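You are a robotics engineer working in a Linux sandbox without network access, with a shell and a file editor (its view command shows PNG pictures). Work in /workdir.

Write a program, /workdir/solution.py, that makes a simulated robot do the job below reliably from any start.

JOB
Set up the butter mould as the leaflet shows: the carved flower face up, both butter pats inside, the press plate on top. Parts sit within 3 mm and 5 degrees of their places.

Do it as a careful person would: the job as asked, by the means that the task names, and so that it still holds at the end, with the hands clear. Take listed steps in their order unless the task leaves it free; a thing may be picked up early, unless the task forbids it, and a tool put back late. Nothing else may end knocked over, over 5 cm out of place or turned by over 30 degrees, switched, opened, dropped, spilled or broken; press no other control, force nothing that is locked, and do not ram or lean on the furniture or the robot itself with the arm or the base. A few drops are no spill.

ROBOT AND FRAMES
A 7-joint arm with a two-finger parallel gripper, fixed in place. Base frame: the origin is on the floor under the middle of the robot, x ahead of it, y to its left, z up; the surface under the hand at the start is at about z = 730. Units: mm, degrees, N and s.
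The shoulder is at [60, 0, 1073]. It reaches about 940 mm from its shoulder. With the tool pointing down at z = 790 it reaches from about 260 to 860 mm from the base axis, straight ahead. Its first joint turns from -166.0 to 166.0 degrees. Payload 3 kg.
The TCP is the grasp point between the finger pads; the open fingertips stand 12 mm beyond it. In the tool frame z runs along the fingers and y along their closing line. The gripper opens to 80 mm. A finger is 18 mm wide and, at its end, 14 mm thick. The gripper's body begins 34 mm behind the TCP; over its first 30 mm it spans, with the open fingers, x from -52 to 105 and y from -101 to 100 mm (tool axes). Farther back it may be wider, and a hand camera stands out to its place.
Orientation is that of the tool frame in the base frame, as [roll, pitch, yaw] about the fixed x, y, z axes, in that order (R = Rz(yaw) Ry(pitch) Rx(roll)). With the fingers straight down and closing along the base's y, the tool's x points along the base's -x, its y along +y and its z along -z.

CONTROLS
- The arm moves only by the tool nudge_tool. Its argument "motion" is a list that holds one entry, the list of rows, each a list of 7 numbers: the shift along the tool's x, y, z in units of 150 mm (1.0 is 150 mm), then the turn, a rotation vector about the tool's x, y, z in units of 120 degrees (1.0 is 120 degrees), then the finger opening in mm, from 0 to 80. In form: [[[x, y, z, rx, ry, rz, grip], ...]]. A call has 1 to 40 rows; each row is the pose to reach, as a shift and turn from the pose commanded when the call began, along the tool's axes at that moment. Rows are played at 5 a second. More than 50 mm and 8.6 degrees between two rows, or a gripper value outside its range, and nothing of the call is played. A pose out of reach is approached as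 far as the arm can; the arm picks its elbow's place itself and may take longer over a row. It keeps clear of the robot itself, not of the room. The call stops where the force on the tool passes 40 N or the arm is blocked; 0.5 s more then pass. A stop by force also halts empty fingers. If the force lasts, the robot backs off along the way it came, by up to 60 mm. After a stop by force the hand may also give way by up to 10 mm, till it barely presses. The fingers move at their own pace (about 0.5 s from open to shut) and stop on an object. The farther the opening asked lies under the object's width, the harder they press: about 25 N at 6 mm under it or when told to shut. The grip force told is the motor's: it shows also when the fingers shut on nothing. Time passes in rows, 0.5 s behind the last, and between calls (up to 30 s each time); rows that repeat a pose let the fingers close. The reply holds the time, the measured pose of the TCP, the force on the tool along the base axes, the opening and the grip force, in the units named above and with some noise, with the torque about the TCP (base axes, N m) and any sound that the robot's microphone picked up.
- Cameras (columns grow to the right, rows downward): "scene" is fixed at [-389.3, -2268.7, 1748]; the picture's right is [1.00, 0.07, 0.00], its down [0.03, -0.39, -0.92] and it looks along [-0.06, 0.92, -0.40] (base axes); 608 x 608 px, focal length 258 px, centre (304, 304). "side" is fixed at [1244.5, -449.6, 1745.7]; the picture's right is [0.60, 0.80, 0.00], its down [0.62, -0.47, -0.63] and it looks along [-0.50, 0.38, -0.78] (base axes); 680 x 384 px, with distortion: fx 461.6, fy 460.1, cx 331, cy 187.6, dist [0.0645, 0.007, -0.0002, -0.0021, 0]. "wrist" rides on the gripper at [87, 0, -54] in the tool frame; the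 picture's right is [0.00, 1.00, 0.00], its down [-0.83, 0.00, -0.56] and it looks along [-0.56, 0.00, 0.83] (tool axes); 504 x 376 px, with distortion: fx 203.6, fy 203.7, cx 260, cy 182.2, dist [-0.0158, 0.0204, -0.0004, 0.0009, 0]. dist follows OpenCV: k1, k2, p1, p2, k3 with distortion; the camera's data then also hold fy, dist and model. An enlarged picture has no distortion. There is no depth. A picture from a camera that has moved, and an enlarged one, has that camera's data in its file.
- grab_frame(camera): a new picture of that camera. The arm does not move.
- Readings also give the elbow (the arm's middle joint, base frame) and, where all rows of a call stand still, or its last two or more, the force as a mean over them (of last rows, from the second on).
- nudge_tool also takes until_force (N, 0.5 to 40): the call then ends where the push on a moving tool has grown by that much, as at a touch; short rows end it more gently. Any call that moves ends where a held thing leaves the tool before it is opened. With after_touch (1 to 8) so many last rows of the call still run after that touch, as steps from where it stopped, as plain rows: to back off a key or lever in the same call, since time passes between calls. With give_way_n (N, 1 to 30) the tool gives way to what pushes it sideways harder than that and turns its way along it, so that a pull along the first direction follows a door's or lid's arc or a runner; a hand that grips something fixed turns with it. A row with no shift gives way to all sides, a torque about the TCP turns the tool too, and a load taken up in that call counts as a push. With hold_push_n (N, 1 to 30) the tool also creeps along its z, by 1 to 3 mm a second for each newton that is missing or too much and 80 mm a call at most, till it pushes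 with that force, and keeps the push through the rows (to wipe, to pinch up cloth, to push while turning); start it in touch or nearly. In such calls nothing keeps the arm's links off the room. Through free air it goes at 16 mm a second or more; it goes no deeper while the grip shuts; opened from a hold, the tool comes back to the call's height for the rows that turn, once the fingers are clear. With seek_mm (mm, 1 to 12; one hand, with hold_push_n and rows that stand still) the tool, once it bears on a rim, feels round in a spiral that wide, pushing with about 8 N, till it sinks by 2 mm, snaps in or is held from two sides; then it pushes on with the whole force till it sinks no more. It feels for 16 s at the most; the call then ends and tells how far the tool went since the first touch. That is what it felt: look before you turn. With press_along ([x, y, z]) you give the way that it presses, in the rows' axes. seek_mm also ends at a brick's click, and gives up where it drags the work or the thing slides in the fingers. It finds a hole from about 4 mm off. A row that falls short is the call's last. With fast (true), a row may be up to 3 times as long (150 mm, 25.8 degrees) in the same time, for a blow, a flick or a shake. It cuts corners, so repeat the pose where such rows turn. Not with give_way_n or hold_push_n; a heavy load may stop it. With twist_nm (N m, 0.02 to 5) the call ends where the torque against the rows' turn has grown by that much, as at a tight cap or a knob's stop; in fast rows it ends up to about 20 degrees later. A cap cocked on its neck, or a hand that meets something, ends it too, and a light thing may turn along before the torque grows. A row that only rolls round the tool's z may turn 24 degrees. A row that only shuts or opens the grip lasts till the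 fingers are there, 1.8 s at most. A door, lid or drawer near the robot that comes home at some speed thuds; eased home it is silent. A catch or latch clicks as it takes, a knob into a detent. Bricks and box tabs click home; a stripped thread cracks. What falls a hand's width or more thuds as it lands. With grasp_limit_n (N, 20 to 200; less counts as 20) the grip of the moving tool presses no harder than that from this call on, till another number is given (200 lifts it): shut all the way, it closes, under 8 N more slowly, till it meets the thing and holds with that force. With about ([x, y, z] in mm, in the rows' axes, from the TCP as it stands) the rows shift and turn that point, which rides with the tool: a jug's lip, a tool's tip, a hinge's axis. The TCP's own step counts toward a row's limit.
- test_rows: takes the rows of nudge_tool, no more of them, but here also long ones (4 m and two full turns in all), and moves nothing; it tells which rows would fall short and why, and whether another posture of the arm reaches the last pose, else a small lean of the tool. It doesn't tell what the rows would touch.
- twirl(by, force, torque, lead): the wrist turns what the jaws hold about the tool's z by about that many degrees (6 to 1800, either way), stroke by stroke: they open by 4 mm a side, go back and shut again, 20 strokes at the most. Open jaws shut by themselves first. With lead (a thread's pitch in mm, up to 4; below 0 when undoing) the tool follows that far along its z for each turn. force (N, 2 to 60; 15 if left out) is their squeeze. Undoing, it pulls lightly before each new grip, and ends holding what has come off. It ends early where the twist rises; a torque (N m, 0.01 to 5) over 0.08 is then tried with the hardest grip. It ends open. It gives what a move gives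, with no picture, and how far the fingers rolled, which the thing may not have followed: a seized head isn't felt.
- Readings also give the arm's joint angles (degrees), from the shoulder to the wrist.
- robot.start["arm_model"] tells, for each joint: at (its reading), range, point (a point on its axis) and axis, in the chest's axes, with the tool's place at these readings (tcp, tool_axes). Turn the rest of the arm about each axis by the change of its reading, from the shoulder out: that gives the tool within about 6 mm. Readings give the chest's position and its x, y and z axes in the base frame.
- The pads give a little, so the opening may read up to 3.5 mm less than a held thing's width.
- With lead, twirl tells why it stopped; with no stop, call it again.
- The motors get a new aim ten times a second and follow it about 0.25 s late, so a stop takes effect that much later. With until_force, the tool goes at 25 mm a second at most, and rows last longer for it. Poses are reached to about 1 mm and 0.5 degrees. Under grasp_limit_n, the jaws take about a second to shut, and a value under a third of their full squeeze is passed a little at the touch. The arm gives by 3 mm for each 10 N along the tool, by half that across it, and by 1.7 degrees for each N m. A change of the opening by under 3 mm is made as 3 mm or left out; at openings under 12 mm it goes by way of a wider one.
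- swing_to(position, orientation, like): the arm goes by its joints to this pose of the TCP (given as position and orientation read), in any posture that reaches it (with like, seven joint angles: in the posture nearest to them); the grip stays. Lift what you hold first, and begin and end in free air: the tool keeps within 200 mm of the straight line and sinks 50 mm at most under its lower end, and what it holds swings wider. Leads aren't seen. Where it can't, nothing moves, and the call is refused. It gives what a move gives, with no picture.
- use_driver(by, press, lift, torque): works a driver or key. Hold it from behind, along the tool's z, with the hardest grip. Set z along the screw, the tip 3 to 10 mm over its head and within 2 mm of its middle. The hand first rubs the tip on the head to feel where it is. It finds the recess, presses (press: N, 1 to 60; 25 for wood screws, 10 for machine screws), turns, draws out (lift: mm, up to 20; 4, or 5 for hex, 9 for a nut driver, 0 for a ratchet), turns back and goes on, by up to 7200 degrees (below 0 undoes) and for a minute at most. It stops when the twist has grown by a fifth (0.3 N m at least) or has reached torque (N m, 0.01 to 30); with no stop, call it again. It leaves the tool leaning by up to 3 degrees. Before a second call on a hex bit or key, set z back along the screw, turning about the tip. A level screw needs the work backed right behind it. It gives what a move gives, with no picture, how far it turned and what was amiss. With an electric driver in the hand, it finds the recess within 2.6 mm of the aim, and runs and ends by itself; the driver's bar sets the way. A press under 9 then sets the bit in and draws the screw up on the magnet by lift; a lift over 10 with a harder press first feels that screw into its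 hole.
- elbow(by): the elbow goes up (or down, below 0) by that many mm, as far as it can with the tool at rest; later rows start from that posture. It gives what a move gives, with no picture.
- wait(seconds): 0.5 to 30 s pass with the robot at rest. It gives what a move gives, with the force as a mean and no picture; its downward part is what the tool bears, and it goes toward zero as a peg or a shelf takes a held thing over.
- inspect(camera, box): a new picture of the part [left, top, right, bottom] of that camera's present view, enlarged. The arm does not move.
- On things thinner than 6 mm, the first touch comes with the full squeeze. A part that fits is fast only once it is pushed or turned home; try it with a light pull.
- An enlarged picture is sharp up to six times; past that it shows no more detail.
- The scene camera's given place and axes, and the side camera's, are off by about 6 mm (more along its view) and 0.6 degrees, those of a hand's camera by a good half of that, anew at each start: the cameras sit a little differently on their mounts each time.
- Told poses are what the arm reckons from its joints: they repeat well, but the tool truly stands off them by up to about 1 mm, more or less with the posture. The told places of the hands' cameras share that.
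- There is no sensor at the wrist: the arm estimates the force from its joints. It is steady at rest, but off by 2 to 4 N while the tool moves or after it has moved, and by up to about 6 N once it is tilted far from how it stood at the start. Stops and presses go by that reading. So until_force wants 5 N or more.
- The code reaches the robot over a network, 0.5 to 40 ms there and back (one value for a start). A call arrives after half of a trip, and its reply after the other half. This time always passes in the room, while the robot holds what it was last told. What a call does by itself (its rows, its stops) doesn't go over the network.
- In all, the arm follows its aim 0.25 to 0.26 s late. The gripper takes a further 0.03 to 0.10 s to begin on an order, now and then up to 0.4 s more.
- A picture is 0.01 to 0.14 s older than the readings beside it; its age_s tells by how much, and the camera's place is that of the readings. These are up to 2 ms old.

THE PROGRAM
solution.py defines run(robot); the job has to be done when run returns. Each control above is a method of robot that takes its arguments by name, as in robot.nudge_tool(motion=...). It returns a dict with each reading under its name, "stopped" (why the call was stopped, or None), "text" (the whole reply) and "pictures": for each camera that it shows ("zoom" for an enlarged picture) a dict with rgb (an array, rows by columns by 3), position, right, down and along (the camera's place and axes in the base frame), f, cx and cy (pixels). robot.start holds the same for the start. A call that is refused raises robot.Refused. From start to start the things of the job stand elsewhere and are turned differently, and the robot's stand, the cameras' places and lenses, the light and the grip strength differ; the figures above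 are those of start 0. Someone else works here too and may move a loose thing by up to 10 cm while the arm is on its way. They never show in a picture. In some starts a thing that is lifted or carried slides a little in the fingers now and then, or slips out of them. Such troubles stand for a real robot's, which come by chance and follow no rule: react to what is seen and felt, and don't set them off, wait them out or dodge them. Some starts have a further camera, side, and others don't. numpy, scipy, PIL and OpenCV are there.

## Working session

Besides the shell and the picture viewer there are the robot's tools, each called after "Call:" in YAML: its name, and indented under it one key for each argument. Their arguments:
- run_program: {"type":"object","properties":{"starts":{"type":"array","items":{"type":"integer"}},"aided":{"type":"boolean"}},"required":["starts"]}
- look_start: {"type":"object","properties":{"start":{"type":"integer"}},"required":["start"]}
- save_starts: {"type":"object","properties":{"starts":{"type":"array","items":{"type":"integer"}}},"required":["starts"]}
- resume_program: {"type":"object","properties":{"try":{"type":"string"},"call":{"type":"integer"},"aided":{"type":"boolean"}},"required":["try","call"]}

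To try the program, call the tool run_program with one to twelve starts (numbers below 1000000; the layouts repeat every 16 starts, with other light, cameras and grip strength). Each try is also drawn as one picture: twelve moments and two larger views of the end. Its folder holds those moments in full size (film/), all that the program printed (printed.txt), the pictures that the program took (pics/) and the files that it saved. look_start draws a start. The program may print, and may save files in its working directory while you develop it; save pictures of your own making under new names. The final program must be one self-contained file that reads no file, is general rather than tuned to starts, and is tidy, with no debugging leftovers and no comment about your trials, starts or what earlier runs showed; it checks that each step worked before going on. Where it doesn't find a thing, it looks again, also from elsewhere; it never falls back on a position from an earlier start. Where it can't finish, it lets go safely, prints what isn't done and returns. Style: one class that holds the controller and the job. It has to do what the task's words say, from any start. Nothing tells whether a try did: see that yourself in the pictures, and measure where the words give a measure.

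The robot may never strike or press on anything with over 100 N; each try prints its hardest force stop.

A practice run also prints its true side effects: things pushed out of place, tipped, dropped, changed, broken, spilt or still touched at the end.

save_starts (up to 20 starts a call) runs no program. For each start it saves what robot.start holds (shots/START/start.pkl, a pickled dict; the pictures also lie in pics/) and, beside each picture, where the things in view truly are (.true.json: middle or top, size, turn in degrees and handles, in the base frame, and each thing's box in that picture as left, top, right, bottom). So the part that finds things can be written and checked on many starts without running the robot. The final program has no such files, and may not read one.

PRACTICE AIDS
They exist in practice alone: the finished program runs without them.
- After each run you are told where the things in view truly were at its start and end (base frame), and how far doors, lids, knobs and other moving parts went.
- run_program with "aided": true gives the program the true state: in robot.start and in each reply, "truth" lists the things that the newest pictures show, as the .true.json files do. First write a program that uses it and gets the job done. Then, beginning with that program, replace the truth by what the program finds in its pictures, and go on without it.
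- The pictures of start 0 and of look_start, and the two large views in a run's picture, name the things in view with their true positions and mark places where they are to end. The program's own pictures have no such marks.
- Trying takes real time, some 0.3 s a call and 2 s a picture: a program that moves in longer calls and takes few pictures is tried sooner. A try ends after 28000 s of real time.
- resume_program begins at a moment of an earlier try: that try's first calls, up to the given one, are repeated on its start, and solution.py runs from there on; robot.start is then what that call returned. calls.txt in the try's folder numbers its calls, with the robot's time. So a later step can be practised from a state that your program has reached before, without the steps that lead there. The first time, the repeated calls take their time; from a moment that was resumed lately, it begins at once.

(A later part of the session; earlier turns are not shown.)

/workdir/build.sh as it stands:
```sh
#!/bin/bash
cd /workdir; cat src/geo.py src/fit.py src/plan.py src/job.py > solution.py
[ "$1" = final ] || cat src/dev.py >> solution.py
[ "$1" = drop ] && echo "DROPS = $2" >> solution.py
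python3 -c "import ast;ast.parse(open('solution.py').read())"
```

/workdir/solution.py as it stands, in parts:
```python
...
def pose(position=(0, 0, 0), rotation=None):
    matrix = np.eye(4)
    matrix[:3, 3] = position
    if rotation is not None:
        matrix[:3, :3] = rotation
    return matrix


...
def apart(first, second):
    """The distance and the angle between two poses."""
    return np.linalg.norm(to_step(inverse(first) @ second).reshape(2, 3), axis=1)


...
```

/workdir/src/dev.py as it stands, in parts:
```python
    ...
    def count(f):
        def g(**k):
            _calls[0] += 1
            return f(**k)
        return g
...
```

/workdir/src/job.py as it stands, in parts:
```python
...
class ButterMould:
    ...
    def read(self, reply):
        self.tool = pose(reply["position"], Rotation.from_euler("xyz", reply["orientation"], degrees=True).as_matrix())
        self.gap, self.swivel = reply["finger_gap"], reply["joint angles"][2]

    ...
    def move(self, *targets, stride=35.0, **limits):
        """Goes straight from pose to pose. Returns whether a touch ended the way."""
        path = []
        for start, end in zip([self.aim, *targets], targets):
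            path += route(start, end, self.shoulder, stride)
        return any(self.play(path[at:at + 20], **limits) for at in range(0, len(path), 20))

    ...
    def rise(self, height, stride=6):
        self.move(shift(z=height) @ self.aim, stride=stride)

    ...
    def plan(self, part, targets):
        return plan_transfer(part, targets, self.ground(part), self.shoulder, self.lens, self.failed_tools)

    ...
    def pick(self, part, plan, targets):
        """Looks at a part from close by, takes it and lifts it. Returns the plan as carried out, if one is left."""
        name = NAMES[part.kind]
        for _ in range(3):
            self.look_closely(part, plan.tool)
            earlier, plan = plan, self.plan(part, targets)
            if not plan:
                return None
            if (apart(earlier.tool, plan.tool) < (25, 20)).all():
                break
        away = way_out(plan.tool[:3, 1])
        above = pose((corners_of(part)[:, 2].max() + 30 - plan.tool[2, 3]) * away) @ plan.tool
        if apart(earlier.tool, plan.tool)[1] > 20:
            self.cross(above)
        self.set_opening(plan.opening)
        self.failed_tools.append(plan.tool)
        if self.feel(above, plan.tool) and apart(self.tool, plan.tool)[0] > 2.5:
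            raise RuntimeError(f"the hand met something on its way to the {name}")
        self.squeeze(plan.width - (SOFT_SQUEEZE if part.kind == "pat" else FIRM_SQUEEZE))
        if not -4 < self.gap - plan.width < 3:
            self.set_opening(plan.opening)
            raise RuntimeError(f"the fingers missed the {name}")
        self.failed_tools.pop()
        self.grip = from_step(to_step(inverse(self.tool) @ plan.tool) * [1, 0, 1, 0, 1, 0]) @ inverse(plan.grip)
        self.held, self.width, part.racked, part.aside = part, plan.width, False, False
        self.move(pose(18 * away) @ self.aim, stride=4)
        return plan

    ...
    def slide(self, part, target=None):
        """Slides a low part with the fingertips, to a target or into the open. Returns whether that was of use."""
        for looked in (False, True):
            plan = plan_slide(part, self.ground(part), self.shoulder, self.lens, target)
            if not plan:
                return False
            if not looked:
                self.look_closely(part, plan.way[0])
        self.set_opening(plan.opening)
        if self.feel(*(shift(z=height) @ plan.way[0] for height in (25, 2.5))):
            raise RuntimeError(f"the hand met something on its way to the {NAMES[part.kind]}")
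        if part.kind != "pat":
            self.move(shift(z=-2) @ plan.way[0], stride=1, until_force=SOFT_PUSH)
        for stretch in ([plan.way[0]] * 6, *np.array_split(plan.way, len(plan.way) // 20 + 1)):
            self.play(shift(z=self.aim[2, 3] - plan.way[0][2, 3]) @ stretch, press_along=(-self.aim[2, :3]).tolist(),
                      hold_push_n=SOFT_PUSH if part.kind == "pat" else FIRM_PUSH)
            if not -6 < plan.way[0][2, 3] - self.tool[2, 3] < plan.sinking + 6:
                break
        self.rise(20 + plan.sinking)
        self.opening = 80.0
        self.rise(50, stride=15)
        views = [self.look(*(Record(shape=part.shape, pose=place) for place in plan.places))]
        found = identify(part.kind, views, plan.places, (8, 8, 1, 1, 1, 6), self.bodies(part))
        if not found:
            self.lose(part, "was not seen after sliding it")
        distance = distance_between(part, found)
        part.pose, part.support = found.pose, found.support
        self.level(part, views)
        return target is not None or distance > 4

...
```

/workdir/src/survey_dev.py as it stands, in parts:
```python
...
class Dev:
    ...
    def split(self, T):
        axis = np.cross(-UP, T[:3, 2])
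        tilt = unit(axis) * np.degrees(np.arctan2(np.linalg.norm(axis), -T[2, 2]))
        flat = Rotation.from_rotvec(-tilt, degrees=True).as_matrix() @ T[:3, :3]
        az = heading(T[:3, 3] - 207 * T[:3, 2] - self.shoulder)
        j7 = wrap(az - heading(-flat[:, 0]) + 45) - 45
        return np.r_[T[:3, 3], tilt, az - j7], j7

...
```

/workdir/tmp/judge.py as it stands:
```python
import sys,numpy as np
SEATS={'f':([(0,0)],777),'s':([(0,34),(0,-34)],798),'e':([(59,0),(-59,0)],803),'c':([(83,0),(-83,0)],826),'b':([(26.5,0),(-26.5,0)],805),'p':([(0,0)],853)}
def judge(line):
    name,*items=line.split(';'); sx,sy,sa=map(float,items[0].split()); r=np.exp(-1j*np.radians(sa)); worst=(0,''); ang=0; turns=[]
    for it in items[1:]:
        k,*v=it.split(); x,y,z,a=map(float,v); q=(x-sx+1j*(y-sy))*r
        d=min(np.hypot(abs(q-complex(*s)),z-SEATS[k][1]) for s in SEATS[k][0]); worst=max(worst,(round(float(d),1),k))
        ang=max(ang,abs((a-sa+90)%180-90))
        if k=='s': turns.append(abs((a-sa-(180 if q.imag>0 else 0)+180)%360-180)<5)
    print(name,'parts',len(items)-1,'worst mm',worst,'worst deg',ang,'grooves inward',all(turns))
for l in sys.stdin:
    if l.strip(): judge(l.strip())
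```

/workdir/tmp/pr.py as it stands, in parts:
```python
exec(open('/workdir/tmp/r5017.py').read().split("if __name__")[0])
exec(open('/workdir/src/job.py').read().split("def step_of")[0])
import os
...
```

```bash
cd /workdir && python3 - <<'EOF'
import glob
for run,lo,hi in (('055_start8011',70,92),('052_start6014',70,92)):
    f=sorted(int(x.split('/')[-1].split('_')[0]) for x in glob.glob(f'/workdir/runs/{run}/pics/*_zoom.png'))
    L=[l.rstrip() for l in open(f'/workdir/runs/{run}/calls.txt')]
    k=0; print(run)
    for l in L:
        if l.endswith('inspect'):
            l+=f' pic {f[k]}'; k+=1
        if lo<=int(l.split()[0])<=hi: print(' ',l)
EOF
grep -n "def plan_slide" -A62 src/plan.py; cat runs/053_start6014/solution.py | tail -50; cat runs/053_start6014/printed.txt | cut -c1-250 | head -30; grep -v "fit#" runs/056_start8011/log.txt | grep -A16 "^> slide" | cut -c1-200 | head -40
```

```text
055_start8011
  70 134.2 s nudge_tool
  71 137.7 s nudge_tool
  72 140.7 s nudge_tool
  73 141.6 s elbow
  74 142.5 s nudge_tool
  75 142.5 s inspect pic 92
  76 142.5 s inspect pic 93
  77 145.7 s nudge_tool
  78 146.7 s nudge_tool
  79 146.7 s inspect pic 97
  80 146.7 s inspect pic 98
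  81 150.1 s nudge_tool
  82 151.0 s nudge_tool
  83 151.0 s inspect pic 101
  84 151.1 s inspect pic 102
  85 156.1 s nudge_tool
  86 158.2 s nudge_tool
  87 159.3 s elbow
  88 160.2 s nudge_tool
  89 160.2 s inspect pic 108
  90 163.5 s nudge_tool
  91 164.4 s nudge_tool
  92 164.4 s inspect pic 112
052_start6014
  70 138.1 s elbow
  71 139.0 s nudge_tool
  72 139.0 s inspect pic 88
  73 139.0 s inspect pic 89
  74 142.3 s nudge_tool
  75 143.2 s nudge_tool
  76 143.2 s inspect pic 93
  77 143.3 s inspect pic 94
  78 146.8 s nudge_tool
  79 147.7 s nudge_tool
  80 147.7 s inspect pic 97
  81 147.7 s inspect pic 98
  82 154.2 s nudge_tool
  83 155.2 s elbow
  84 157.2 s nudge_tool
  85 157.3 s inspect pic 103
  86 159.7 s nudge_tool
  87 161.9 s nudge_tool
  88 164.2 s nudge_tool
  89 166.1 s nudge_tool
  90 169.4 s nudge_tool
  91 172.5 s nudge_tool
  92 174.0 s nudge_tool
285:def plan_slide(part, ground, shoulder, lens, target=None):
286-    """How to slide a flat part with the fingertips on its top; None if there is no way.
287-
288-    It goes to a target, or else into the open; a leaning part sinks flat as it goes.
289-    The ground is the height map without it.
290-    """
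291-    sizes, middle = np.ptp(part.shape.bounds, axis=0), middle_of(part)
292-    up = upward_axis(part.pose / np.r_[sizes ** 0.25, 1])
293-    height, (width, length) = sizes @ np.abs(up), np.sort(sizes[up == 0])
294-    if height > width + 2 or part.kind == "press":
295-        return None
296-    flat = shift(z=corners_of(part)[:, 2].min() + height / 2 - middle[2]) @ levelled(part.pose, middle, up)
297-    along, centre, opening = np.eye(3)[(sizes * (up == 0)).argmax()], pose(middle), np.clip(length - 56, 0, 70)
298-    top = flat @ pose(part.shape.middle + height / 2 * up, np.c_[np.cross(up, along), along, -up])
299-    tools = np.array([top @ turn("z", yaw) @ turn("y", pitch) @ shift(9 * np.sign(pitch), 0, -12)
300-                      for pitch, yaw in product((0, 15, -15), (0, 180))])
301-    tools = tools[np.argsort(effort(tools, middle, shoulder))]
302-    skin, hand, grounds = carry(part.pose, part.shape.skin), hand_points(opening, lens), with_margins(ground)
303-    lifts = -headroom(height_map(ground.board, [part]), tools, hand)
304-    if target is None:
305-        steps = steps_into_the_open(top, height, length, ground, shoulder, lens)
306-    else:
307-        steps = [to_step(inverse(centre) @ target @ inverse(flat) @ centre) * [1, 1, 0, 0, 0, 1]]
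308-    for step in steps:
309-        distance = np.linalg.norm(step[:2])
310-        shares = np.linspace(0, 1, int(max(distance / (3 if lifts.min() > 5 else 8), abs(step[5]) / 4)) + 2)
311-        moves = centre @ np.array([from_step(step * share) for share in shares]) @ inverse(centre)
312-        if target is None and headroom(grounds[0], moves[2:], skin).min(initial=0) < -4:
313-            continue
314-        for way, lift in zip(moves @ tools[:, None], lifts):
315-            room = headroom(grounds[target is None], way, hand) + lift * np.maximum(1 - shares * distance / 40, 0)
316-            if np.isfinite(strain(way, shoulder)).all() and room.min() > 2:
317-                return Record(way=shift(z=lift) @ way, sinking=lift, opening=opening, places=moves @ flat)
318-    return None
import numpy as np


def run(robot):
    rng = np.random.default_rng(0)
    home = robot.start["position"][2]
    state = dict(z=home)
    def go(steps, **k):
        r = robot.nudge_tool(motion=[[[0, 0, float(s) / 150, 0, 0, 0, 50.0] for s in steps]], **k)
        state["z"] = r["position"][2]
        return r
    def note(r):
        return f"z{r['position'][2] - home:.1f}/F{r['contact_force'][2]}" + ("!" if "limit" in str(r["stopped"]) else "*" if r["stopped"] else "")
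    hits = {}
    for i in range(90):
        way = ("none", "touch", "preload")[i % 3]
        out = []
        depth = 4.5 + rng.uniform(-0.6, 0.6)
        rows = [*np.linspace(0, depth, 6)[1:], depth]
        if way == "touch":
            out.append(go(rows, until_force=5))
        if way == "preload":
            out.append(go(rows))
        out.append(go([0] * 7, hold_push_n=8, press_along=[0, 0, 1]))
        hits[way] = hits.get(way, 0) + any("limit" in str(r["stopped"]) for r in out)
        print(way, *map(note, out))
        go([-4, -8, -8])
        go([state["z"] - home] * 3)
    print(hits)
none z-2.1/F11.8
touch z-2.4/F1.2 z-2.2/F5.6
preload z-2.2/F0.7 z-2.3/F5.1
none z-2.2/F6.9
touch z-2.0/F0.2* z-2.2/F13.9
preload z-2.5/F1.4 z-2.3/F5.7
none z-2.2/F6.2
touch z-2.3/F1.5 z-2.3/F4.5
preload z-2.0/F2.9 z-2.3/F5.9
none z-2.2/F6.3
touch z-2.2/F2.4* z-2.2/F5.2
preload z-2.2/F0.4 z-2.2/F12.4
none z-2.4/F5.4
touch z-2.1/F2.0 z-2.1/F7.1
preload z-2.4/F0.7 z-2.4/F11.7
none z-2.2/F12.5
touch z-2.2/F-0.1* z-2.4/F8.0
preload z-2.3/F2.9 z-2.1/F-1.8!
none z-2.1/F5.7
touch z-2.1/F0.7* z-2.1/F13.5
preload z-2.4/F1.1 z-2.2/F4.9
none z-2.3/F6.3
touch z-2.4/F2.8 z-2.4/F7.3
preload z-2.4/F1.6 z-2.4/F10.6
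none z-2.1/F7.6
touch z-2.0/F-1.5* z-2.1/F4.9
preload z-2.4/F3.0 z-2.4/F5.2
none z-2.3/F6.9
touch z-2.3/F2.6 z-2.3/F6.6
preload z-2.0/F3.7 z-2.3/F11.5
> slide flower t=88 call=61 cpu=82
    play 16 [149.28 141.95 102.81] err [ 0.47  0.39 -0.39] gap=80.1 g=0.0 F=[0.1, -1.1, -0.5] str=666 J=[48, 56, -11, 71, 11, 39, 0] 
    play 6 u [149.81 142.18  69.01] err [ 0.28 -0.06  0.03] gap=80.1 g=0.1 F=[0.2, 0.3, 0.6] str=670 J=[48, 60, -10, 69, 11, 37, 0] 
    play 4 [149.73 142.25  69.21] err [ 0.09  0.04 -0.15] gap=50.0 g=0.1 F=[0.2, 0.3, 0.6] str=670 J=[48, 60, -10, 69, 11, 37, 0] 
    play 7 u [150.33 142.27  30.31] err [-0.05  0.41  0.24] gap=50.0 g=0.0 F=[0.4, -1.2, 1.1] str=676 J=[48, 65, -11, 66, 14, 35, -1] 
    play 5 u [150.76 142.55  28.52] err [-1.09  0.04 -2.28] gap=50.0 g=0.1 F=[-0.1, -0.2, 1.0] str=677 J=[48, 65, -11, 66, 14, 35, -1] stopped in row 6: the force on the tool changed by as much a
    play 6 p h [150.69 143.05  28.52] err [-0.91  0.2   0.24] gap=50.0 g=0.0 F=[-4.4, -3.2, 14.2] str=677 J=[48, 66, -11, 66, 14, 35, -1] 
    play 7 p h [164.36 101.78  28.5 ] err [-2.    0.75  0.54] gap=50.0 g=0.1 F=[1.3, 2.1, 7.2] str=637 J=[48, 57, -10, 82, 15, 26, -5] 
    play 4 [164.77  99.65  41.9 ] err [ 2.28 -0.25  6.22] gap=50.0 g=0.0 F=[-0.6, 0.6, -0.2] str=633 J=[48, 55, -10, 83, 14, 28, -5] 
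    play 4 [164.51  99.7   92.6 ] err [-0.22  0.22 -0.67] gap=80.1 g=0.0 F=[0.5, -1.1, 0.0] str=626 J=[48, 49, -11, 86, 13, 31, -4] 
< slide True [154.2  123.99   0.1    0.04  -0.04 -11.57]
> advance flower t=138 call=72 cpu=84
< plan cost=6.48 grip=[ 35.     0.    15.5   11.77   0.   179.61] w=54 open=78.0 rel=66 target=[ 0. -0. 30. -0. -0. -0.]
> pick flower   t=138 call=72 cpu=85
    play 15 [188.17 116.6  100.03] err [-0.15  0.36  0.1 ] gap=80.1 g=0.1 F=[0.6, -0.3, 0.7] str=693 J=[30, 61, 10, 58, -2, 62, -88] 
    play 6 u [188.48 117.04  68.43] err [ 0.12 -0.11  0.69] gap=80.1 g=0.1 F=[0.2, -0.3, -0.2] str=696 J=[30, 65, 10, 56, -2, 60, -88] 
< plan cost=6.77 grip=[ 42.     0.    15.5   11.77   0.   179.61] w=54 open=78.0 rel=66 target=[ 0. -0. 30. -0. -0. -0.]
--
> slide pat  t=690 call=382 cpu=134
    play 5 [ 25.54  -2.32 153.67] err [-0.12 -0.21  0.39] gap=80.1 g=0.0 F=[0.3, -0.4, -0.5] str=569 J=[58, 31, -9, 102, 6, 47, -90] 
    play 3 u [ 25.56  -2.33 141.27] err [-0.05 -0.28 -0.21] gap=80.1 g=0.0 F=[0.0, -0.4, 0.0] str=569 J=[58, 32, -9, 102, 7, 46, -90] 
    play 4 [ 25.56  -2.33 141.27] err [-0.03 -0.2  -0.15] gap=0.0 g=28.4 F=[0.0, -0.4, 0.0] str=569 J=[58, 32, -9, 102, 7, 46, -90] 
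    play 8 u [ 26.89  -3.08 100.37] err [ 0.23 -0.14  0.13] gap=0.0 g=28.3 F=[-0.8, -0.8, 0.5] str=569 J=[57, 36, -8, 103, 7, 42, -90] 
    play 6 p h [26.52 -2.74 96.87] err [-0.12 -0.49  3.59] gap=0.0 g=28.8 F=[-1.8, -1.1, 4.6] str=569 J=[57, 37, -8, 102, 7, 41, -90] 
    play 2 p h [26.75 -0.13 96.85] err [0.13 0.32 0.  ] gap=0.0 g=28.0 F=[-1.1, -0.3, 4.3] str=571 J=[57, 37, -8, 102, 7, 42, -89] 
    play 4 [ 26.39  -0.86 115.06] err [-0.34  1.08  1.8 ] gap=0.0 g=27.9 F=[-1.0, -0.3, -1.3] str=570 J=[57, 35, -8, 102, 6, 43, -89] 
    play 4 [ 26.72  -0.42 165.15] err [-0.09  0.61  1.16] gap=80.1 g=0.0 F=[1.0, -0.4, -0.6] str=571 J=[57, 30, -8, 102, 5, 48, -88] 
< slide True [ 25.96  -0.72  44.     0.34   0.55 179.62]
> check_placed pat 0 t=704 call=392 cpu=134
> check_mould t=704 call=392 cpu=134
    play 20 [-24.03 -33.97 283.26] err [0.61 0.12 1.27] gap=80.1 g=0.0 F=[-0.5, 0.5, -1.4] str=565 J=[82, 19, -30, 103, 11, 60, 58] 
    play 1 [-26.78 -35.69 289.88] err [0.68 0.14 0.89] gap=80.1 g=0.1 F=[0.8, -0.5, -0.3] str=566 J=[83, 18, -31, 103, 11, 61, 66] 
    play 1 [-26.63 -35.69 289.78] err [0.55 0.07 0.99] gap=80.1 g=0.1 F=[0.8, -0.4, -0.3] str=566 J=[83, 18, -31, 103, 11, 61, 66] 
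    play 12 [ 10.78 -50.7  290.73] err [ 0.36 -0.08 -0.01] gap=80.1 g=0.0 F=[-0.8, -0.7, 0.5] str=546 J=[73, 14, -22, 108, 6, 59, -20] 
    play 1 [ 10.71 -50.77 290.63] err [0.4  0.02 0.09] gap=80.1 g=0.0 F=[-0.7, -0.7, 0.5] str=546 J=[73, 14, -22, 108, 6, 59, -20] 
```

```bash
cd /workdir && python3 - <<'EOF'
p='/workdir/src/job.py'; s=open(p).read()
def sub(a,b):
    global s
    assert s.count(a)==1,a
    s=s.replace(a,b)
sub('''apart(self.tool, plan.tool)[0] > 2.5:
            raise''','''apart(self.tool, plan.tool)[0] > 2.5:
            self.move(pose(18 * away) @ self.aim, stride=6)
            raise''')
sub('''for height in (25, 2.5))):
            raise''','''for height in (25, 2.5))):
            self.rise(18)
            raise''')
open(p,'w').write(s)
EOF
./build.sh final && diff old/solution_052.py solution.py; cp solution.py old/solution_059.py; cp -r src old/src_059; awk 'length>120' solution.py | wc -l
```

```text
1660a1661
>             self.move(pose(18 * away) @ self.aim, stride=6)
1718a1720
>             self.rise(18)
0
```

Call:
run_program:
  starts: [9008,9009,9010,9011,9012,9013,9014,9015,9016,9017]

```text
start 9008: the program ran to its end; ended at 799 s after 454 calls; force stops 0; side effects: none; picture: runs/059_start9008/film.png
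truly, at the start (base frame, mm): carved flower plate middle [855.0, -140.0, 747.0], turned 170.0 degrees; grooved side board middle [787.0, 295.0, 780.0], turned -90.0 degrees; dark end board middle [685.0, 358.0, 775.0], turned -90.0 degrees; red clamp middle [591.0, -194.0, 756.0], turned 22.0 degrees; butter pat middle [663.0, -246.0, 761.0], turned -107.0 degrees; grooved side board middle [843.0, 295.0, 780.0], turned -90.0 degrees; dark end board middle [685.0, 302.0, 775.0], turned -90.0 degrees; red clamp middle [669.0, -343.0, 761.0], turned -132.0 degrees; butter pat middle [750.0, -144.0, 761.0], turned -141.0 degrees; knobbed press plate middle [824.0, -301.0, 767.0], turned -14.0 degrees
truly, at the end (base frame, mm): carved flower plate middle [750.0, 41.0, 777.0], turned -90.0 degrees; grooved side board middle [715.0, 41.0, 798.0], turned -90.0 degrees; dark end board middle [749.0, 100.0, 803.0], turned -90.0 degrees; red clamp middle [750.0, 124.0, 826.0], turned 89.0 degrees; butter pat middle [750.0, 14.0, 805.0], turned -90.0 degrees; grooved side board middle [784.0, 41.0, 798.0], turned 90.0 degrees; dark end board middle [749.0, -18.0, 803.0], turned -90.0 degrees; red clamp middle [749.0, -42.0, 826.0], turned -90.0 degrees; butter pat middle [750.0, 67.0, 805.0], turned -90.0 degrees; knobbed press plate middle [748.0, 39.0, 853.0], turned 90.0 degrees; butter mould sole middle [750.0, 40.0, 758.0], turned -90.0 degrees; blue work board middle [760.0, 40.0, 743.0], turned -90.0 degrees; butter mould leaflet middle [1034.0, 20.0, 863.0], turned -90.0 degrees
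Setback: the press plate does not sit in its place.
The butter mould is set up.

start 9009: the program ran to its end; ended at 828 s after 478 calls; force stops 0; side effects: none; picture: runs/059_start9009/film.png
truly, at the start (base frame, mm): carved flower plate middle [647.0, 470.0, 747.0], turned -45.0 degrees; grooved side board middle [277.0, 765.0, 780.0], turned -45.0 degrees; dark end board middle [160.0, 738.0, 775.0], turned -45.0 degrees; red clamp middle [527.0, 257.0, 761.0], turned -111.0 degrees; butter pat middle [513.0, 377.0, 761.0], turned 130.0 degrees; grooved side board middle [316.0, 805.0, 780.0], turned -45.0 degrees; dark end board middle [200.0, 698.0, 775.0], turned -45.0 degrees; red clamp middle [717.0, 297.0, 761.0], turned 119.0 degrees; butter pat middle [558.0, 441.0, 761.0], turned -109.0 degrees; knobbed press plate middle [783.0, 399.0, 767.0], turned 167.0 degrees
truly, at the end (base frame, mm): carved flower plate middle [431.0, 559.0, 777.0], turned 135.0 degrees; grooved side board middle [406.0, 535.0, 798.0], turned -45.0 degrees; dark end board middle [472.0, 517.0, 803.0], turned -45.0 degrees; red clamp middle [371.0, 618.0, 826.0], turned -45.0 degrees; grooved side board middle [455.0, 583.0, 798.0], turned 135.0 degrees; dark end board middle [388.0, 601.0, 803.0], turned -45.0 degrees; red clamp middle [489.0, 500.0, 826.0], turned 135.0 degrees; butter pat middle [449.0, 540.0, 805.0], turned 135.0 degrees; knobbed press plate middle [429.0, 560.0, 853.0], turned 135.0 degrees; butter mould sole middle [431.0, 559.0, 758.0], turned -45.0 degrees; blue work board middle [438.0, 566.0, 743.0], turned -45.0 degrees; butter mould leaflet middle [655.0, 735.0, 863.0], turned -46.0 degrees
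Setback: the butter pat does not sit in its place.
The butter mould is set up.

start 9010: the program ran to its end; ended at 879 s after 512 calls; force stops 0; side effects: none; picture: runs/059_start9010/film.png
truly, at the start (base frame, mm): carved flower plate middle [747.0, -197.0, 747.0], turned -19.0 degrees; grooved side board middle [687.0, 295.0, 780.0], turned -90.0 degrees; dark end board middle [585.0, 358.0, 775.0], turned -90.0 degrees; red clamp middle [600.0, -260.0, 766.0], turned -90.0 degrees; butter pat middle [527.0, -194.0, 761.0], turned 51.0 degrees; grooved side board middle [743.0, 295.0, 780.0], turned -90.0 degrees; dark end board middle [585.0, 302.0, 775.0], turned -90.0 degrees; red clamp middle [549.0, -352.0, 761.0], turned -10.0 degrees; butter pat middle [617.0, -164.0, 761.0], turned 17.0 degrees; knobbed press plate middle [730.0, -290.0, 767.0], turned 0.0 degrees; butter mould sole middle [650.0, 40.0, 758.0], turned -90.0 degrees; blue work board middle [660.0, 40.0, 743.0], turned -90.0 degrees
truly, at the end (base frame, mm): carved flower plate middle [650.0, 40.0, 777.0], turned 90.0 degrees; grooved side board middle [684.0, 41.0, 798.0], turned 90.0 degrees; dark end board middle [649.0, 99.0, 803.0], turned -90.0 degrees; red clamp middle [649.0, 123.0, 826.0], turned -90.0 degrees; butter pat middle [649.0, 67.0, 805.0], turned 90.0 degrees; grooved side board middle [615.0, 40.0, 798.0], turned -90.0 degrees; dark end board middle [649.0, -19.0, 803.0], turned -90.0 degrees; red clamp middle [650.0, -43.0, 826.0], turned 90.0 degrees; butter pat middle [649.0, 15.0, 805.0], turned -90.0 degrees; knobbed press plate middle [649.0, 40.0, 853.0], turned 91.0 degrees; butter mould sole middle [650.0, 40.0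, 758.0], turned -90.0 degrees; blue work board middle [660.0, 40.0, 743.0], turned -90.0 degrees; butter mould leaflet middle [931.0, 11.0, 863.0], turned -92.0 degrees
Setback: the butter pat is no longer where it was.
Setback: the butter pat does not sit in its place.
The butter mould is set up.

start 9011: the program ran to its end; ended at 783 s after 446 calls; force stops 0; side effects: none; picture: runs/059_start9011/film.png
truly, at the start (base frame, mm): carved flower plate middle [682.0, 435.0, 747.0], turned -45.0 degrees; grooved side board middle [313.0, 730.0, 780.0], turned -45.0 degrees; dark end board middle [196.0, 702.0, 775.0], turned -45.0 degrees; red clamp middle [588.0, 320.0, 766.0], turned 40.0 degrees; butter pat middle [498.0, 266.0, 751.0], turned -145.0 degrees; grooved side board middle [352.0, 769.0, 780.0], turned -45.0 degrees; dark end board middle [235.0, 663.0, 775.0], turned -45.0 degrees; red clamp middle [679.0, 240.0, 766.0], turned -45.0 degrees; butter pat middle [626.0, 371.0, 761.0], turned -45.0 degrees; knobbed press plate middle [817.0, 378.0, 767.0], turned -49.0 degrees
truly, at the end (base frame, mm): carved flower plate middle [467.0, 523.0, 777.0], turned 135.0 degrees; grooved side board middle [442.0, 499.0, 798.0], turned -45.0 degrees; dark end board middle [423.0, 565.0, 803.0], turned -45.0 degrees; red clamp middle [407.0, 583.0, 826.0], turned 135.0 degrees; butter pat middle [447.0, 542.0, 805.0], turned -45.0 degrees; grooved side board middle [490.0, 548.0, 798.0], turned 135.0 degrees; dark end board middle [508.0, 481.0, 803.0], turned -45.0 degrees; red clamp middle [525.0, 465.0, 826.0], turned -45.0 degrees; butter pat middle [484.0, 504.0, 805.0], turned -45.0 degrees; knobbed press plate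 middle [466.0, 524.0, 853.0], turned -45.0 degrees; butter mould sole middle [467.0, 523.0, 758.0], turned -45.0 degrees; blue work board middle [474.0, 530.0, 743.0], turned -45.0 degrees; butter mould leaflet middle [651.0, 713.0, 863.0], turned -44.0 degrees
The butter mould is set up.

start 9012: the program ran to its end; ended at 1147 s after 604 calls; force stops 0; side effects: none; picture: runs/059_start9012/film.png
truly, at the start (base frame, mm): carved flower plate middle [850.0, -62.0, 747.0], turned 87.0 degrees; grooved side board middle [787.0, 395.0, 780.0], turned -90.0 degrees; dark end board middle [685.0, 458.0, 775.0], turned -90.0 degrees; red clamp middle [577.0, -64.0, 761.0], turned 129.0 degrees; butter pat middle [686.0, -130.0, 761.0], turned 83.0 degrees; grooved side board middle [843.0, 395.0, 780.0], turned -90.0 degrees; dark end board middle [685.0, 402.0, 775.0], turned -90.0 degrees; red clamp middle [681.0, -249.0, 761.0], turned -167.0 degrees; butter pat middle [755.0, -80.0, 761.0], turned -90.0 degrees; knobbed press plate middle [862.0, -220.0, 767.0], turned -82.0 degrees; butter mould sole middle [750.0, 140.0, 758.0], turned -90.0 degrees; breakfast tray middle [585.0, -150.0, 580.0], turned -90.0 degrees
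truly, at the end (base frame, mm): carved flower plate middle [749.0, 141.0, 777.0], turned 90.0 degrees; grooved side board middle [783.0, 141.0, 798.0], turned 90.0 degrees; dark end board middle [748.0, 200.0, 803.0], turned -90.0 degrees; red clamp middle [748.0, 225.0, 826.0], turned 90.0 degrees; butter pat middle [748.0, 167.0, 805.0], turned 90.0 degrees; grooved side board middle [715.0, 141.0, 798.0], turned -90.0 degrees; dark end board middle [748.0, 82.0, 803.0], turned -90.0 degrees; red clamp middle [749.0, 58.0, 826.0], turned -90.0 degrees; butter pat middle [749.0, 115.0, 805.0], turned -90.0 degrees; knobbed press plate middle [749.0, 141.0, 853.0], turned -90.0 degrees; butter mould sole middle [749.0, 140.0, 758.0], turned -90.0 degrees; blue work board middle [760.0, 140.0, 743.0], turned -90.0 degrees; butter mould leaflet middle [1023.0, 146.0, 863.0], turned -91.0 degrees
Setback: the clamp would not go in.
Setback: the butter pat does not sit in its place.
The butter mould is set up.

start 9013: the program ran to its end; ended at 862 s after 485 calls; force stops 0; side effects: none; picture: runs/059_start9013/film.png
truly, at the start (base frame, mm): carved flower plate middle [768.0, -222.0, 747.0], turned 93.0 degrees; grooved side board middle [687.0, 245.0, 780.0], turned -90.0 degrees; dark end board middle [585.0, 308.0, 775.0], turned -90.0 degrees; red clamp middle [567.0, -263.0, 766.0], turned -150.0 degrees; butter pat middle [470.0, -206.0, 751.0], turned -161.0 degrees; grooved side board middle [743.0, 245.0, 780.0], turned -90.0 degrees; dark end board middle [585.0, 252.0, 775.0], turned -90.0 degrees; red clamp middle [648.0, -298.0, 766.0], turned -32.0 degrees; butter pat middle [646.0, -188.0, 761.0], turned -4.0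 degrees; knobbed press plate middle [787.0, -364.0, 767.0], turned 15.0 degrees; butter mould sole middle [650.0, -10.0, 758.0], turned -90.0 degrees; blue work board middle [660.0, -10.0, 743.0], turned -90.0 degrees
truly, at the end (base frame, mm): grooved side board middle [684.0, -9.0, 798.0], turned 90.0 degrees; dark end board middle [649.0, 49.0, 803.0], turned -90.0 degrees; red clamp middle [651.0, -92.0, 826.0], turned -90.0 degrees; butter pat middle [650.0, -35.0, 805.0], turned -90.0 degrees; grooved side board middle [616.0, -9.0, 798.0], turned -90.0 degrees; dark end board middle [649.0, -69.0, 803.0], turned -90.0 degrees; red clamp middle [649.0, 74.0, 826.0], turned -91.0 degrees; knobbed press plate middle [649.0, -10.0, 853.0], turned 90.0 degrees; butter mould sole middle [650.0, -10.0, 758.0], turned -90.0 degrees; blue work board middle [660.0, -10.0, 743.0], turned -90.0 degrees; butter mould leaflet middle [930.0, -43.0, 863.0], turned -92.0 degrees
The butter mould is set up.

start 9014: the program ran to its end; ended at 824 s after 477 calls; force stops 1, the hardest at 40 N; side effects: none; picture: runs/059_start9014/film.png
truly, at the start (base frame, mm): carved flower plate middle [728.0, -14.0, 747.0], turned 89.0 degrees; grooved side board middle [687.0, 445.0, 780.0], turned -90.0 degrees; dark end board middle [585.0, 508.0, 775.0], turned -90.0 degrees; red clamp middle [535.0, -106.0, 761.0], turned 117.0 degrees; butter pat middle [568.0, -20.0, 761.0], turned 11.0 degrees; grooved side board middle [743.0, 445.0, 780.0], turned -90.0 degrees; dark end board middle [585.0, 452.0, 775.0], turned -90.0 degrees; red clamp middle [620.0, -142.0, 766.0], turned -2.0 degrees; butter pat middle [655.0, -30.0, 761.0],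 turned -90.0 degrees; knobbed press plate middle [713.0, -195.0, 767.0], turned 61.0 degrees; butter mould sole middle [650.0, 190.0, 758.0], turned -90.0 degrees; breakfast tray middle [485.0, -100.0, 580.0], turned -90.0 degrees
truly, at the end (base frame, mm): carved flower plate middle [650.0, 190.0, 777.0], turned -90.0 degrees; grooved side board middle [615.0, 191.0, 798.0], turned -90.0 degrees; dark end board middle [649.0, 249.0, 803.0], turned -90.0 degrees; red clamp middle [649.0, 274.0, 826.0], turned 89.0 degrees; butter pat middle [650.0, 217.0, 805.0], turned 90.0 degrees; grooved side board middle [684.0, 191.0, 798.0], turned 90.0 degrees; dark end board middle [649.0, 131.0, 803.0], turned -90.0 degrees; red clamp middle [650.0, 108.0, 826.0], turned 90.0 degrees; butter pat middle [650.0, 165.0, 805.0], turned -90.0 degrees; knobbed press plate middle [649.0, 191.0, 853.0], turned 90.0 degrees; butter mould sole middle [650.0, 190.0, 758.0], turned -90.0 degrees; blue work board middle [660.0, 190.0, 743.0], turned -90.0 degrees; butter mould leaflet middle [933.0, 95.0, 863.0], turned -92.0 degrees
Setback: the arm was stopped: stopped in row 3: the force on the tool passed its limit at 40 N (the readings are from after the stop); the commanded pose is now the measured one.
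The butter mould is set up.

start 9015: the program ran to its end; ended at 771 s after 444 calls; force stops 0; side effects: none; picture: runs/059_start9015/film.png
truly, at the start (base frame, mm): carved flower plate middle [755.0, -39.0, 747.0], turned -180.0 degrees; grooved side board middle [687.0, 395.0, 780.0], turned -90.0 degrees; dark end board middle [585.0, 458.0, 775.0], turned -90.0 degrees; red clamp middle [510.0, -123.0, 761.0], turned -120.0 degrees; butter pat middle [483.0, -38.0, 751.0], turned -139.0 degrees; grooved side board middle [743.0, 395.0, 780.0], turned -90.0 degrees; dark end board middle [585.0, 402.0, 775.0], turned -90.0 degrees; red clamp middle [578.0, -244.0, 761.0], turned -139.0 degrees; butter pat middle [615.0, -158.0, 761.0], turned -84.0 degrees; knobbed press plate middle [736.0, -222.0, 767.0], turned 171.0 degrees
truly, at the end (base frame, mm): carved flower plate middle [650.0, 141.0, 777.0], turned -90.0 degrees; grooved side board middle [684.0, 141.0, 798.0], turned 90.0 degrees; dark end board middle [649.0, 200.0, 803.0], turned -90.0 degrees; red clamp middle [649.0, 224.0, 826.0], turned -90.0 degrees; butter pat middle [650.0, 115.0, 805.0], turned -90.0 degrees; grooved side board middle [616.0, 141.0, 798.0], turned -90.0 degrees; dark end board middle [649.0, 82.0, 803.0], turned -90.0 degrees; red clamp middle [650.0, 58.0, 826.0], turned -90.0 degrees; butter pat middle [650.0, 167.0, 805.0], turned -90.0 degrees; knobbed press plate middle [650.0, 141.0, 853.0], turned -90.0 degrees; butter mould sole middle [650.0, 140.0, 758.0], turned -90.0 degrees; blue work board middle [660.0, 140.0, 743.0], turned -90.0 degrees; butter mould leaflet middle [937.0, 135.0, 863.0], turned -90.0 degrees
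The butter mould is set up.

start 9016: the program ran to its end; ended at 828 s after 476 calls; force stops 0; side effects: none; picture: runs/059_start9016/film.png
truly, at the start (base frame, mm): carved flower plate middle [647.0, 470.0, 747.0], turned -45.0 degrees; grooved side board middle [277.0, 765.0, 780.0], turned -45.0 degrees; dark end board middle [161.0, 738.0, 775.0], turned -45.0 degrees; red clamp middle [608.0, 311.0, 766.0], turned -45.0 degrees; butter pat middle [443.0, 311.0, 751.0], turned 175.0 degrees; grooved side board middle [317.0, 805.0, 780.0], turned -45.0 degrees; dark end board middle [200.0, 698.0, 775.0], turned -45.0 degrees; red clamp middle [662.0, 249.0, 761.0], turned 96.0 degrees; butter pat middle [590.0, 407.0, 761.0], turned -45.0 degrees; knobbed press plate middle [780.0, 407.0, 767.0], turned -74.0 degrees
truly, at the end (base frame, mm): carved flower plate middle [431.0, 559.0, 777.0], turned -45.0 degrees; grooved side board middle [406.0, 535.0, 798.0], turned -45.0 degrees; dark end board middle [472.0, 517.0, 803.0], turned -45.0 degrees; red clamp middle [489.0, 501.0, 826.0], turned -45.0 degrees; butter pat middle [448.0, 541.0, 805.0], turned 135.0 degrees; grooved side board middle [455.0, 583.0, 798.0], turned 135.0 degrees; dark end board middle [388.0, 600.0, 803.0], turned -45.0 degrees; red clamp middle [371.0, 618.0, 826.0], turned 135.0 degrees; butter pat middle [413.0, 578.0, 805.0], turned -45.0 degrees; knobbed press plate middle [430.0, 558.0, 853.0], turned -45.0 degrees; butter mould sole middle [431.0, 559.0, 758.0], turned -45.0 degrees; blue work board middle [438.0, 566.0, 743.0], turned -45.0 degrees; butter mould leaflet middle [645.0, 734.0, 863.0], turned -43.0 degrees
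Setback: the butter pat does not sit in its place.
The butter mould is set up.

start 9017: the program ran to its end; ended at 782 s after 451 calls; force stops 0; side effects: none; picture: runs/059_start9017/film.png
truly, at the start (base frame, mm): carved flower plate middle [755.0, -185.0, 747.0], turned 91.0 degrees; grooved side board middle [687.0, 295.0, 780.0], turned -90.0 degrees; dark end board middle [585.0, 358.0, 775.0], turned -90.0 degrees; red clamp middle [485.0, -112.0, 756.0], turned -5.0 degrees; butter pat middle [573.0, -136.0, 761.0], turned 94.0 degrees; grooved side board middle [743.0, 295.0, 780.0], turned -90.0 degrees; dark end board middle [585.0, 302.0, 775.0], turned -90.0 degrees; red clamp middle [600.0, -310.0, 766.0], turned -90.0 degrees; butter pat middle [655.0, -180.0, 761.0], turned -90.0 degrees; knobbed press plate middle [780.0, -338.0, 767.0], turned 150.0 degrees; butter mould sole middle [650.0, 40.0, 758.0], turned -90.0 degrees; blue work board middle [660.0, 40.0, 743.0], turned -90.0 degrees
truly, at the end (base frame, mm): grooved side board middle [684.0, 41.0, 798.0], turned 90.0 degrees; dark end board middle [649.0, 100.0, 803.0], turned -90.0 degrees; red clamp middle [650.0, 125.0, 826.0], turned 90.0 degrees; butter pat middle [650.0, 15.0, 805.0], turned 90.0 degrees; grooved side board middle [616.0, 41.0, 798.0], turned -90.0 degrees; dark end board middle [649.0, -18.0, 803.0], turned -90.0 degrees; red clamp middle [650.0, -41.0, 826.0], turned -90.0 degrees; butter pat middle [649.0, 66.0, 805.0], turned -90.0 degrees; knobbed press plate middle [649.0, 42.0, 853.0], turned 90.0 degrees; butter mould sole middle [650.0, 40.0, 758.0], turned -90.0 degrees; blue work board middle [660.0, 40.0,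 743.0], turned -90.0 degrees; butter mould leaflet middle [926.0, 24.0, 863.0], turned -91.0 degrees
The butter mould is set up.
```

```bash
cd /workdir && cmp solution.py runs/059_start9017/solution.py && echo same && python3 tmp/judge.py <<'EOF'
9008;750 40 -90;f 750 41 777 -90;s 715 41 798 -90;e 749 100 803 -90;c 750 124 826 89;b 750 14 805 -90;s 784 41 798 90;e 749 -18 803 -90;c 749 -42 826 -90;b 750 67 805 -90;p 748 39 853 90
9009;431 559 -45;f 431 559 777 135;s 406 535 798 -45;e 472 517 803 -45;c 371 618 826 -45;s 455 583 798 135;e 388 601 803 -45;c 489 500 826 135;b 449 540 805 135;p 429 560 853 135
9010;650 40 -90;f 650 40 777 90;s 684 41 798 90;e 649 99 803 -90;c 649 123 826 -90;b 649 67 805 90;s 615 40 798 -90;e 649 -19 803 -90;c 650 -43 826 90;b 649 15 805 -90;p 649 40 853 91
9011;467 523 -45;f 467 523 777 135;s 442 499 798 -45;e 423 565 803 -45;c 407 583 826 135;b 447 542 805 -45;s 490 548 798 135;e 508 481 803 -45;c 525 465 826 -45;b 484 504 805 -45;p 466 524 853 -45
9012;749 140 -90;f 749 141 777 90;s 783 141 798 90;e 748 200 803 -90;c 748 225 826 90;b 748 167 805 90;s 715 141 798 -90;e 748 82 803 -90;c 749 58 826 -90;b 749 115 805 -90;p 749 141 853 -90
9013;650 -10 -90;s 684 -9 798 90;e 649 49 803 -90;c 651 -92 826 -90;b 650 -35 805 -90;s 616 -9 798 -90;e 649 -69 803 -90;c 649 74 826 -91;p 649 -10 853 90
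9014;650 190 -90;f 650 190 777 -90;s 615 191 798 -90;e 649 249 803 -90;c 649 274 826 89;b 650 217 805 90;s 684 191 798 90;e 649 131 803 -90;c 650 108 826 90;b 650 165 805 -90;p 649 191 853 90
9015;650 140 -90;f 650 141 777 -90;s 684 141 798 90;e 649 200 803 -90;c 649 224 826 -90;b 650 115 805 -90;s 616 141 798 -90;e 649 82 803 -90;c 650 58 826 -90;b 650 167 805 -90;p 650 141 853 -90
9016;431 559 -45;f 431 559 777 -45;s 406 535 798 -45;e 472 517 803 -45;c 489 501 826 -45;b 448 541 805 135;s 455 583 798 135;e 388 600 803 -45;c 371 618 826 135;b 413 578 805 -45;p 430 558 853 -45
9017;650 40 -90;s 684 41 798 90;e 649 100 803 -90;c 650 125 826 90;b 650 15 805 90;s 616 41 798 -90;e 649 -18 803 -90;c 650 -41 826 -90;b 649 66 805 -90;p 649 42 853 90
EOF
python3 - <<'EOF'
import glob,cv2,numpy as np
def pics(run): return sorted(glob.glob(f'/workdir/runs/{run}/pics/*_zoom.png'),key=lambda x:int(x.split('/')[-1].split('_')[0]))
def tile(x,run,w=200): return cv2.putText(cv2.resize(cv2.imread(x),(w,w*3//4)),run[-4:]+' '+x.split('/')[-1][:3],(4,14),0,0.45,(0,255,255),1)
rows=[]
for run in ('059_start9009','059_start9013','059_start9017'):
    f=pics(run)[-42::3]
    ims=[tile(x,run) for x in f]
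    rows+=[np.hstack(ims[:7]),np.hstack(ims[7:])]
cv2.imwrite('/workdir/tmp/a.png',np.vstack(rows))
run='059_start9014'
ims=[tile(x,run,120) for x in pics(run)[17:137]]
cv2.imwrite('/workdir/tmp/b.png',np.vstack([np.hstack(ims[i:i+12]) for i in range(0,120,12)]))
EOF
```

```text
same
9008 parts 10 worst mm (2.2, 'p') worst deg 1.0 grooves inward True
9009 parts 9 worst mm (2.2, 'p') worst deg 0 grooves inward True
9010 parts 10 worst mm (1.8, 'b') worst deg 1.0 grooves inward True
9011 parts 10 worst mm (2.3, 'e') worst deg 0 grooves inward True
9012 parts 10 worst mm (2.2, 'c') worst deg 0 grooves inward True
9013 parts 8 worst mm (1.5, 'b') worst deg 1.0 grooves inward True
9014 parts 10 worst mm (1.5, 'b') worst deg 1.0 grooves inward True
9015 parts 10 worst mm (1.5, 'b') worst deg 0 grooves inward True
9016 parts 10 worst mm (1.9, 'b') worst deg 0 grooves inward True
9017 parts 9 worst mm (2.2, 'p') worst deg 0 grooves inward True
```

View /workdir/tmp/a.png

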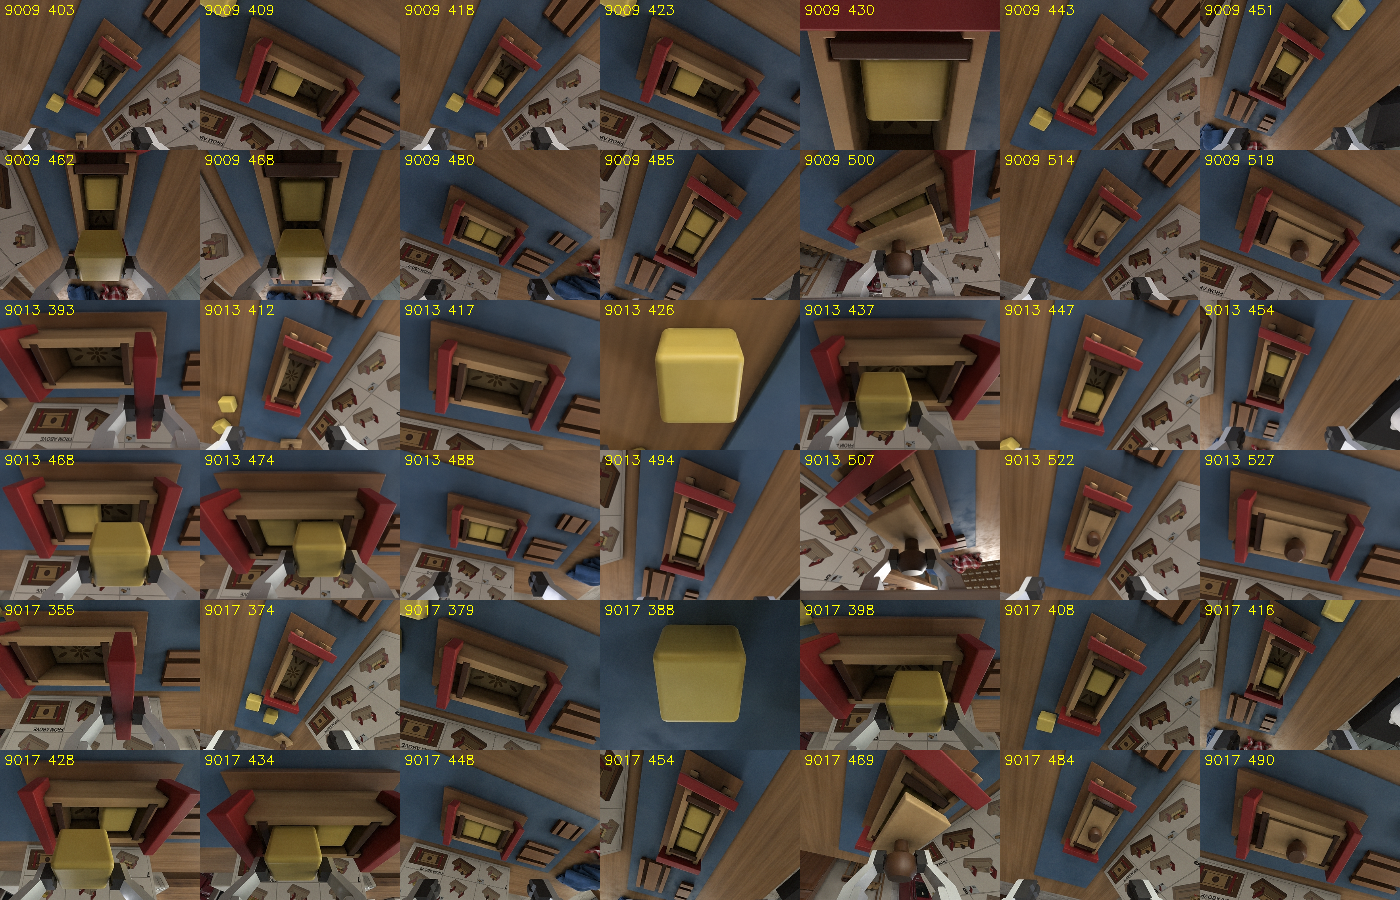

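View /workdir/tmp/b.png

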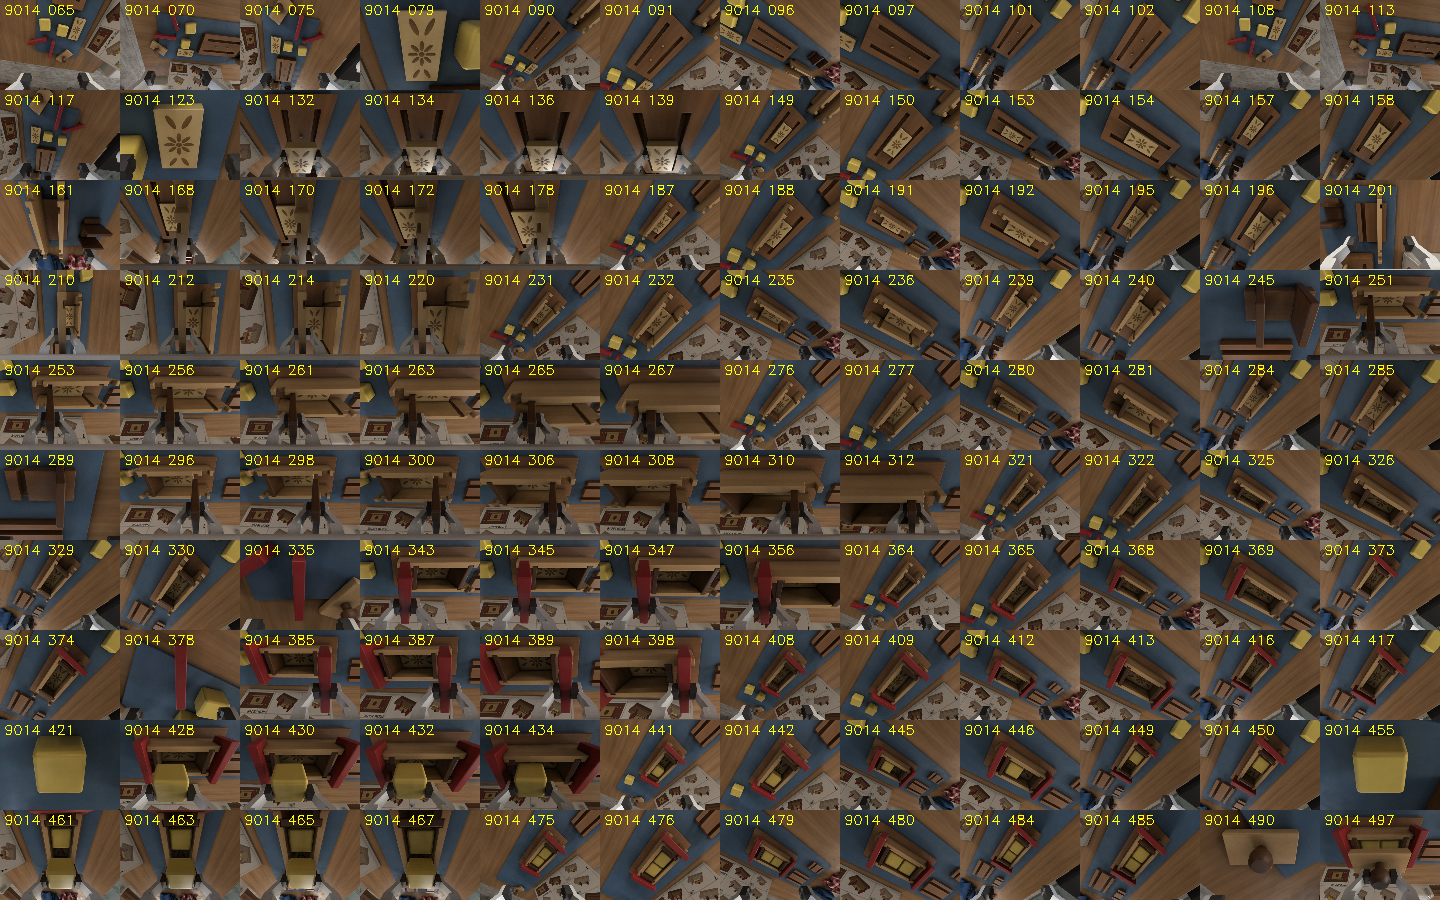

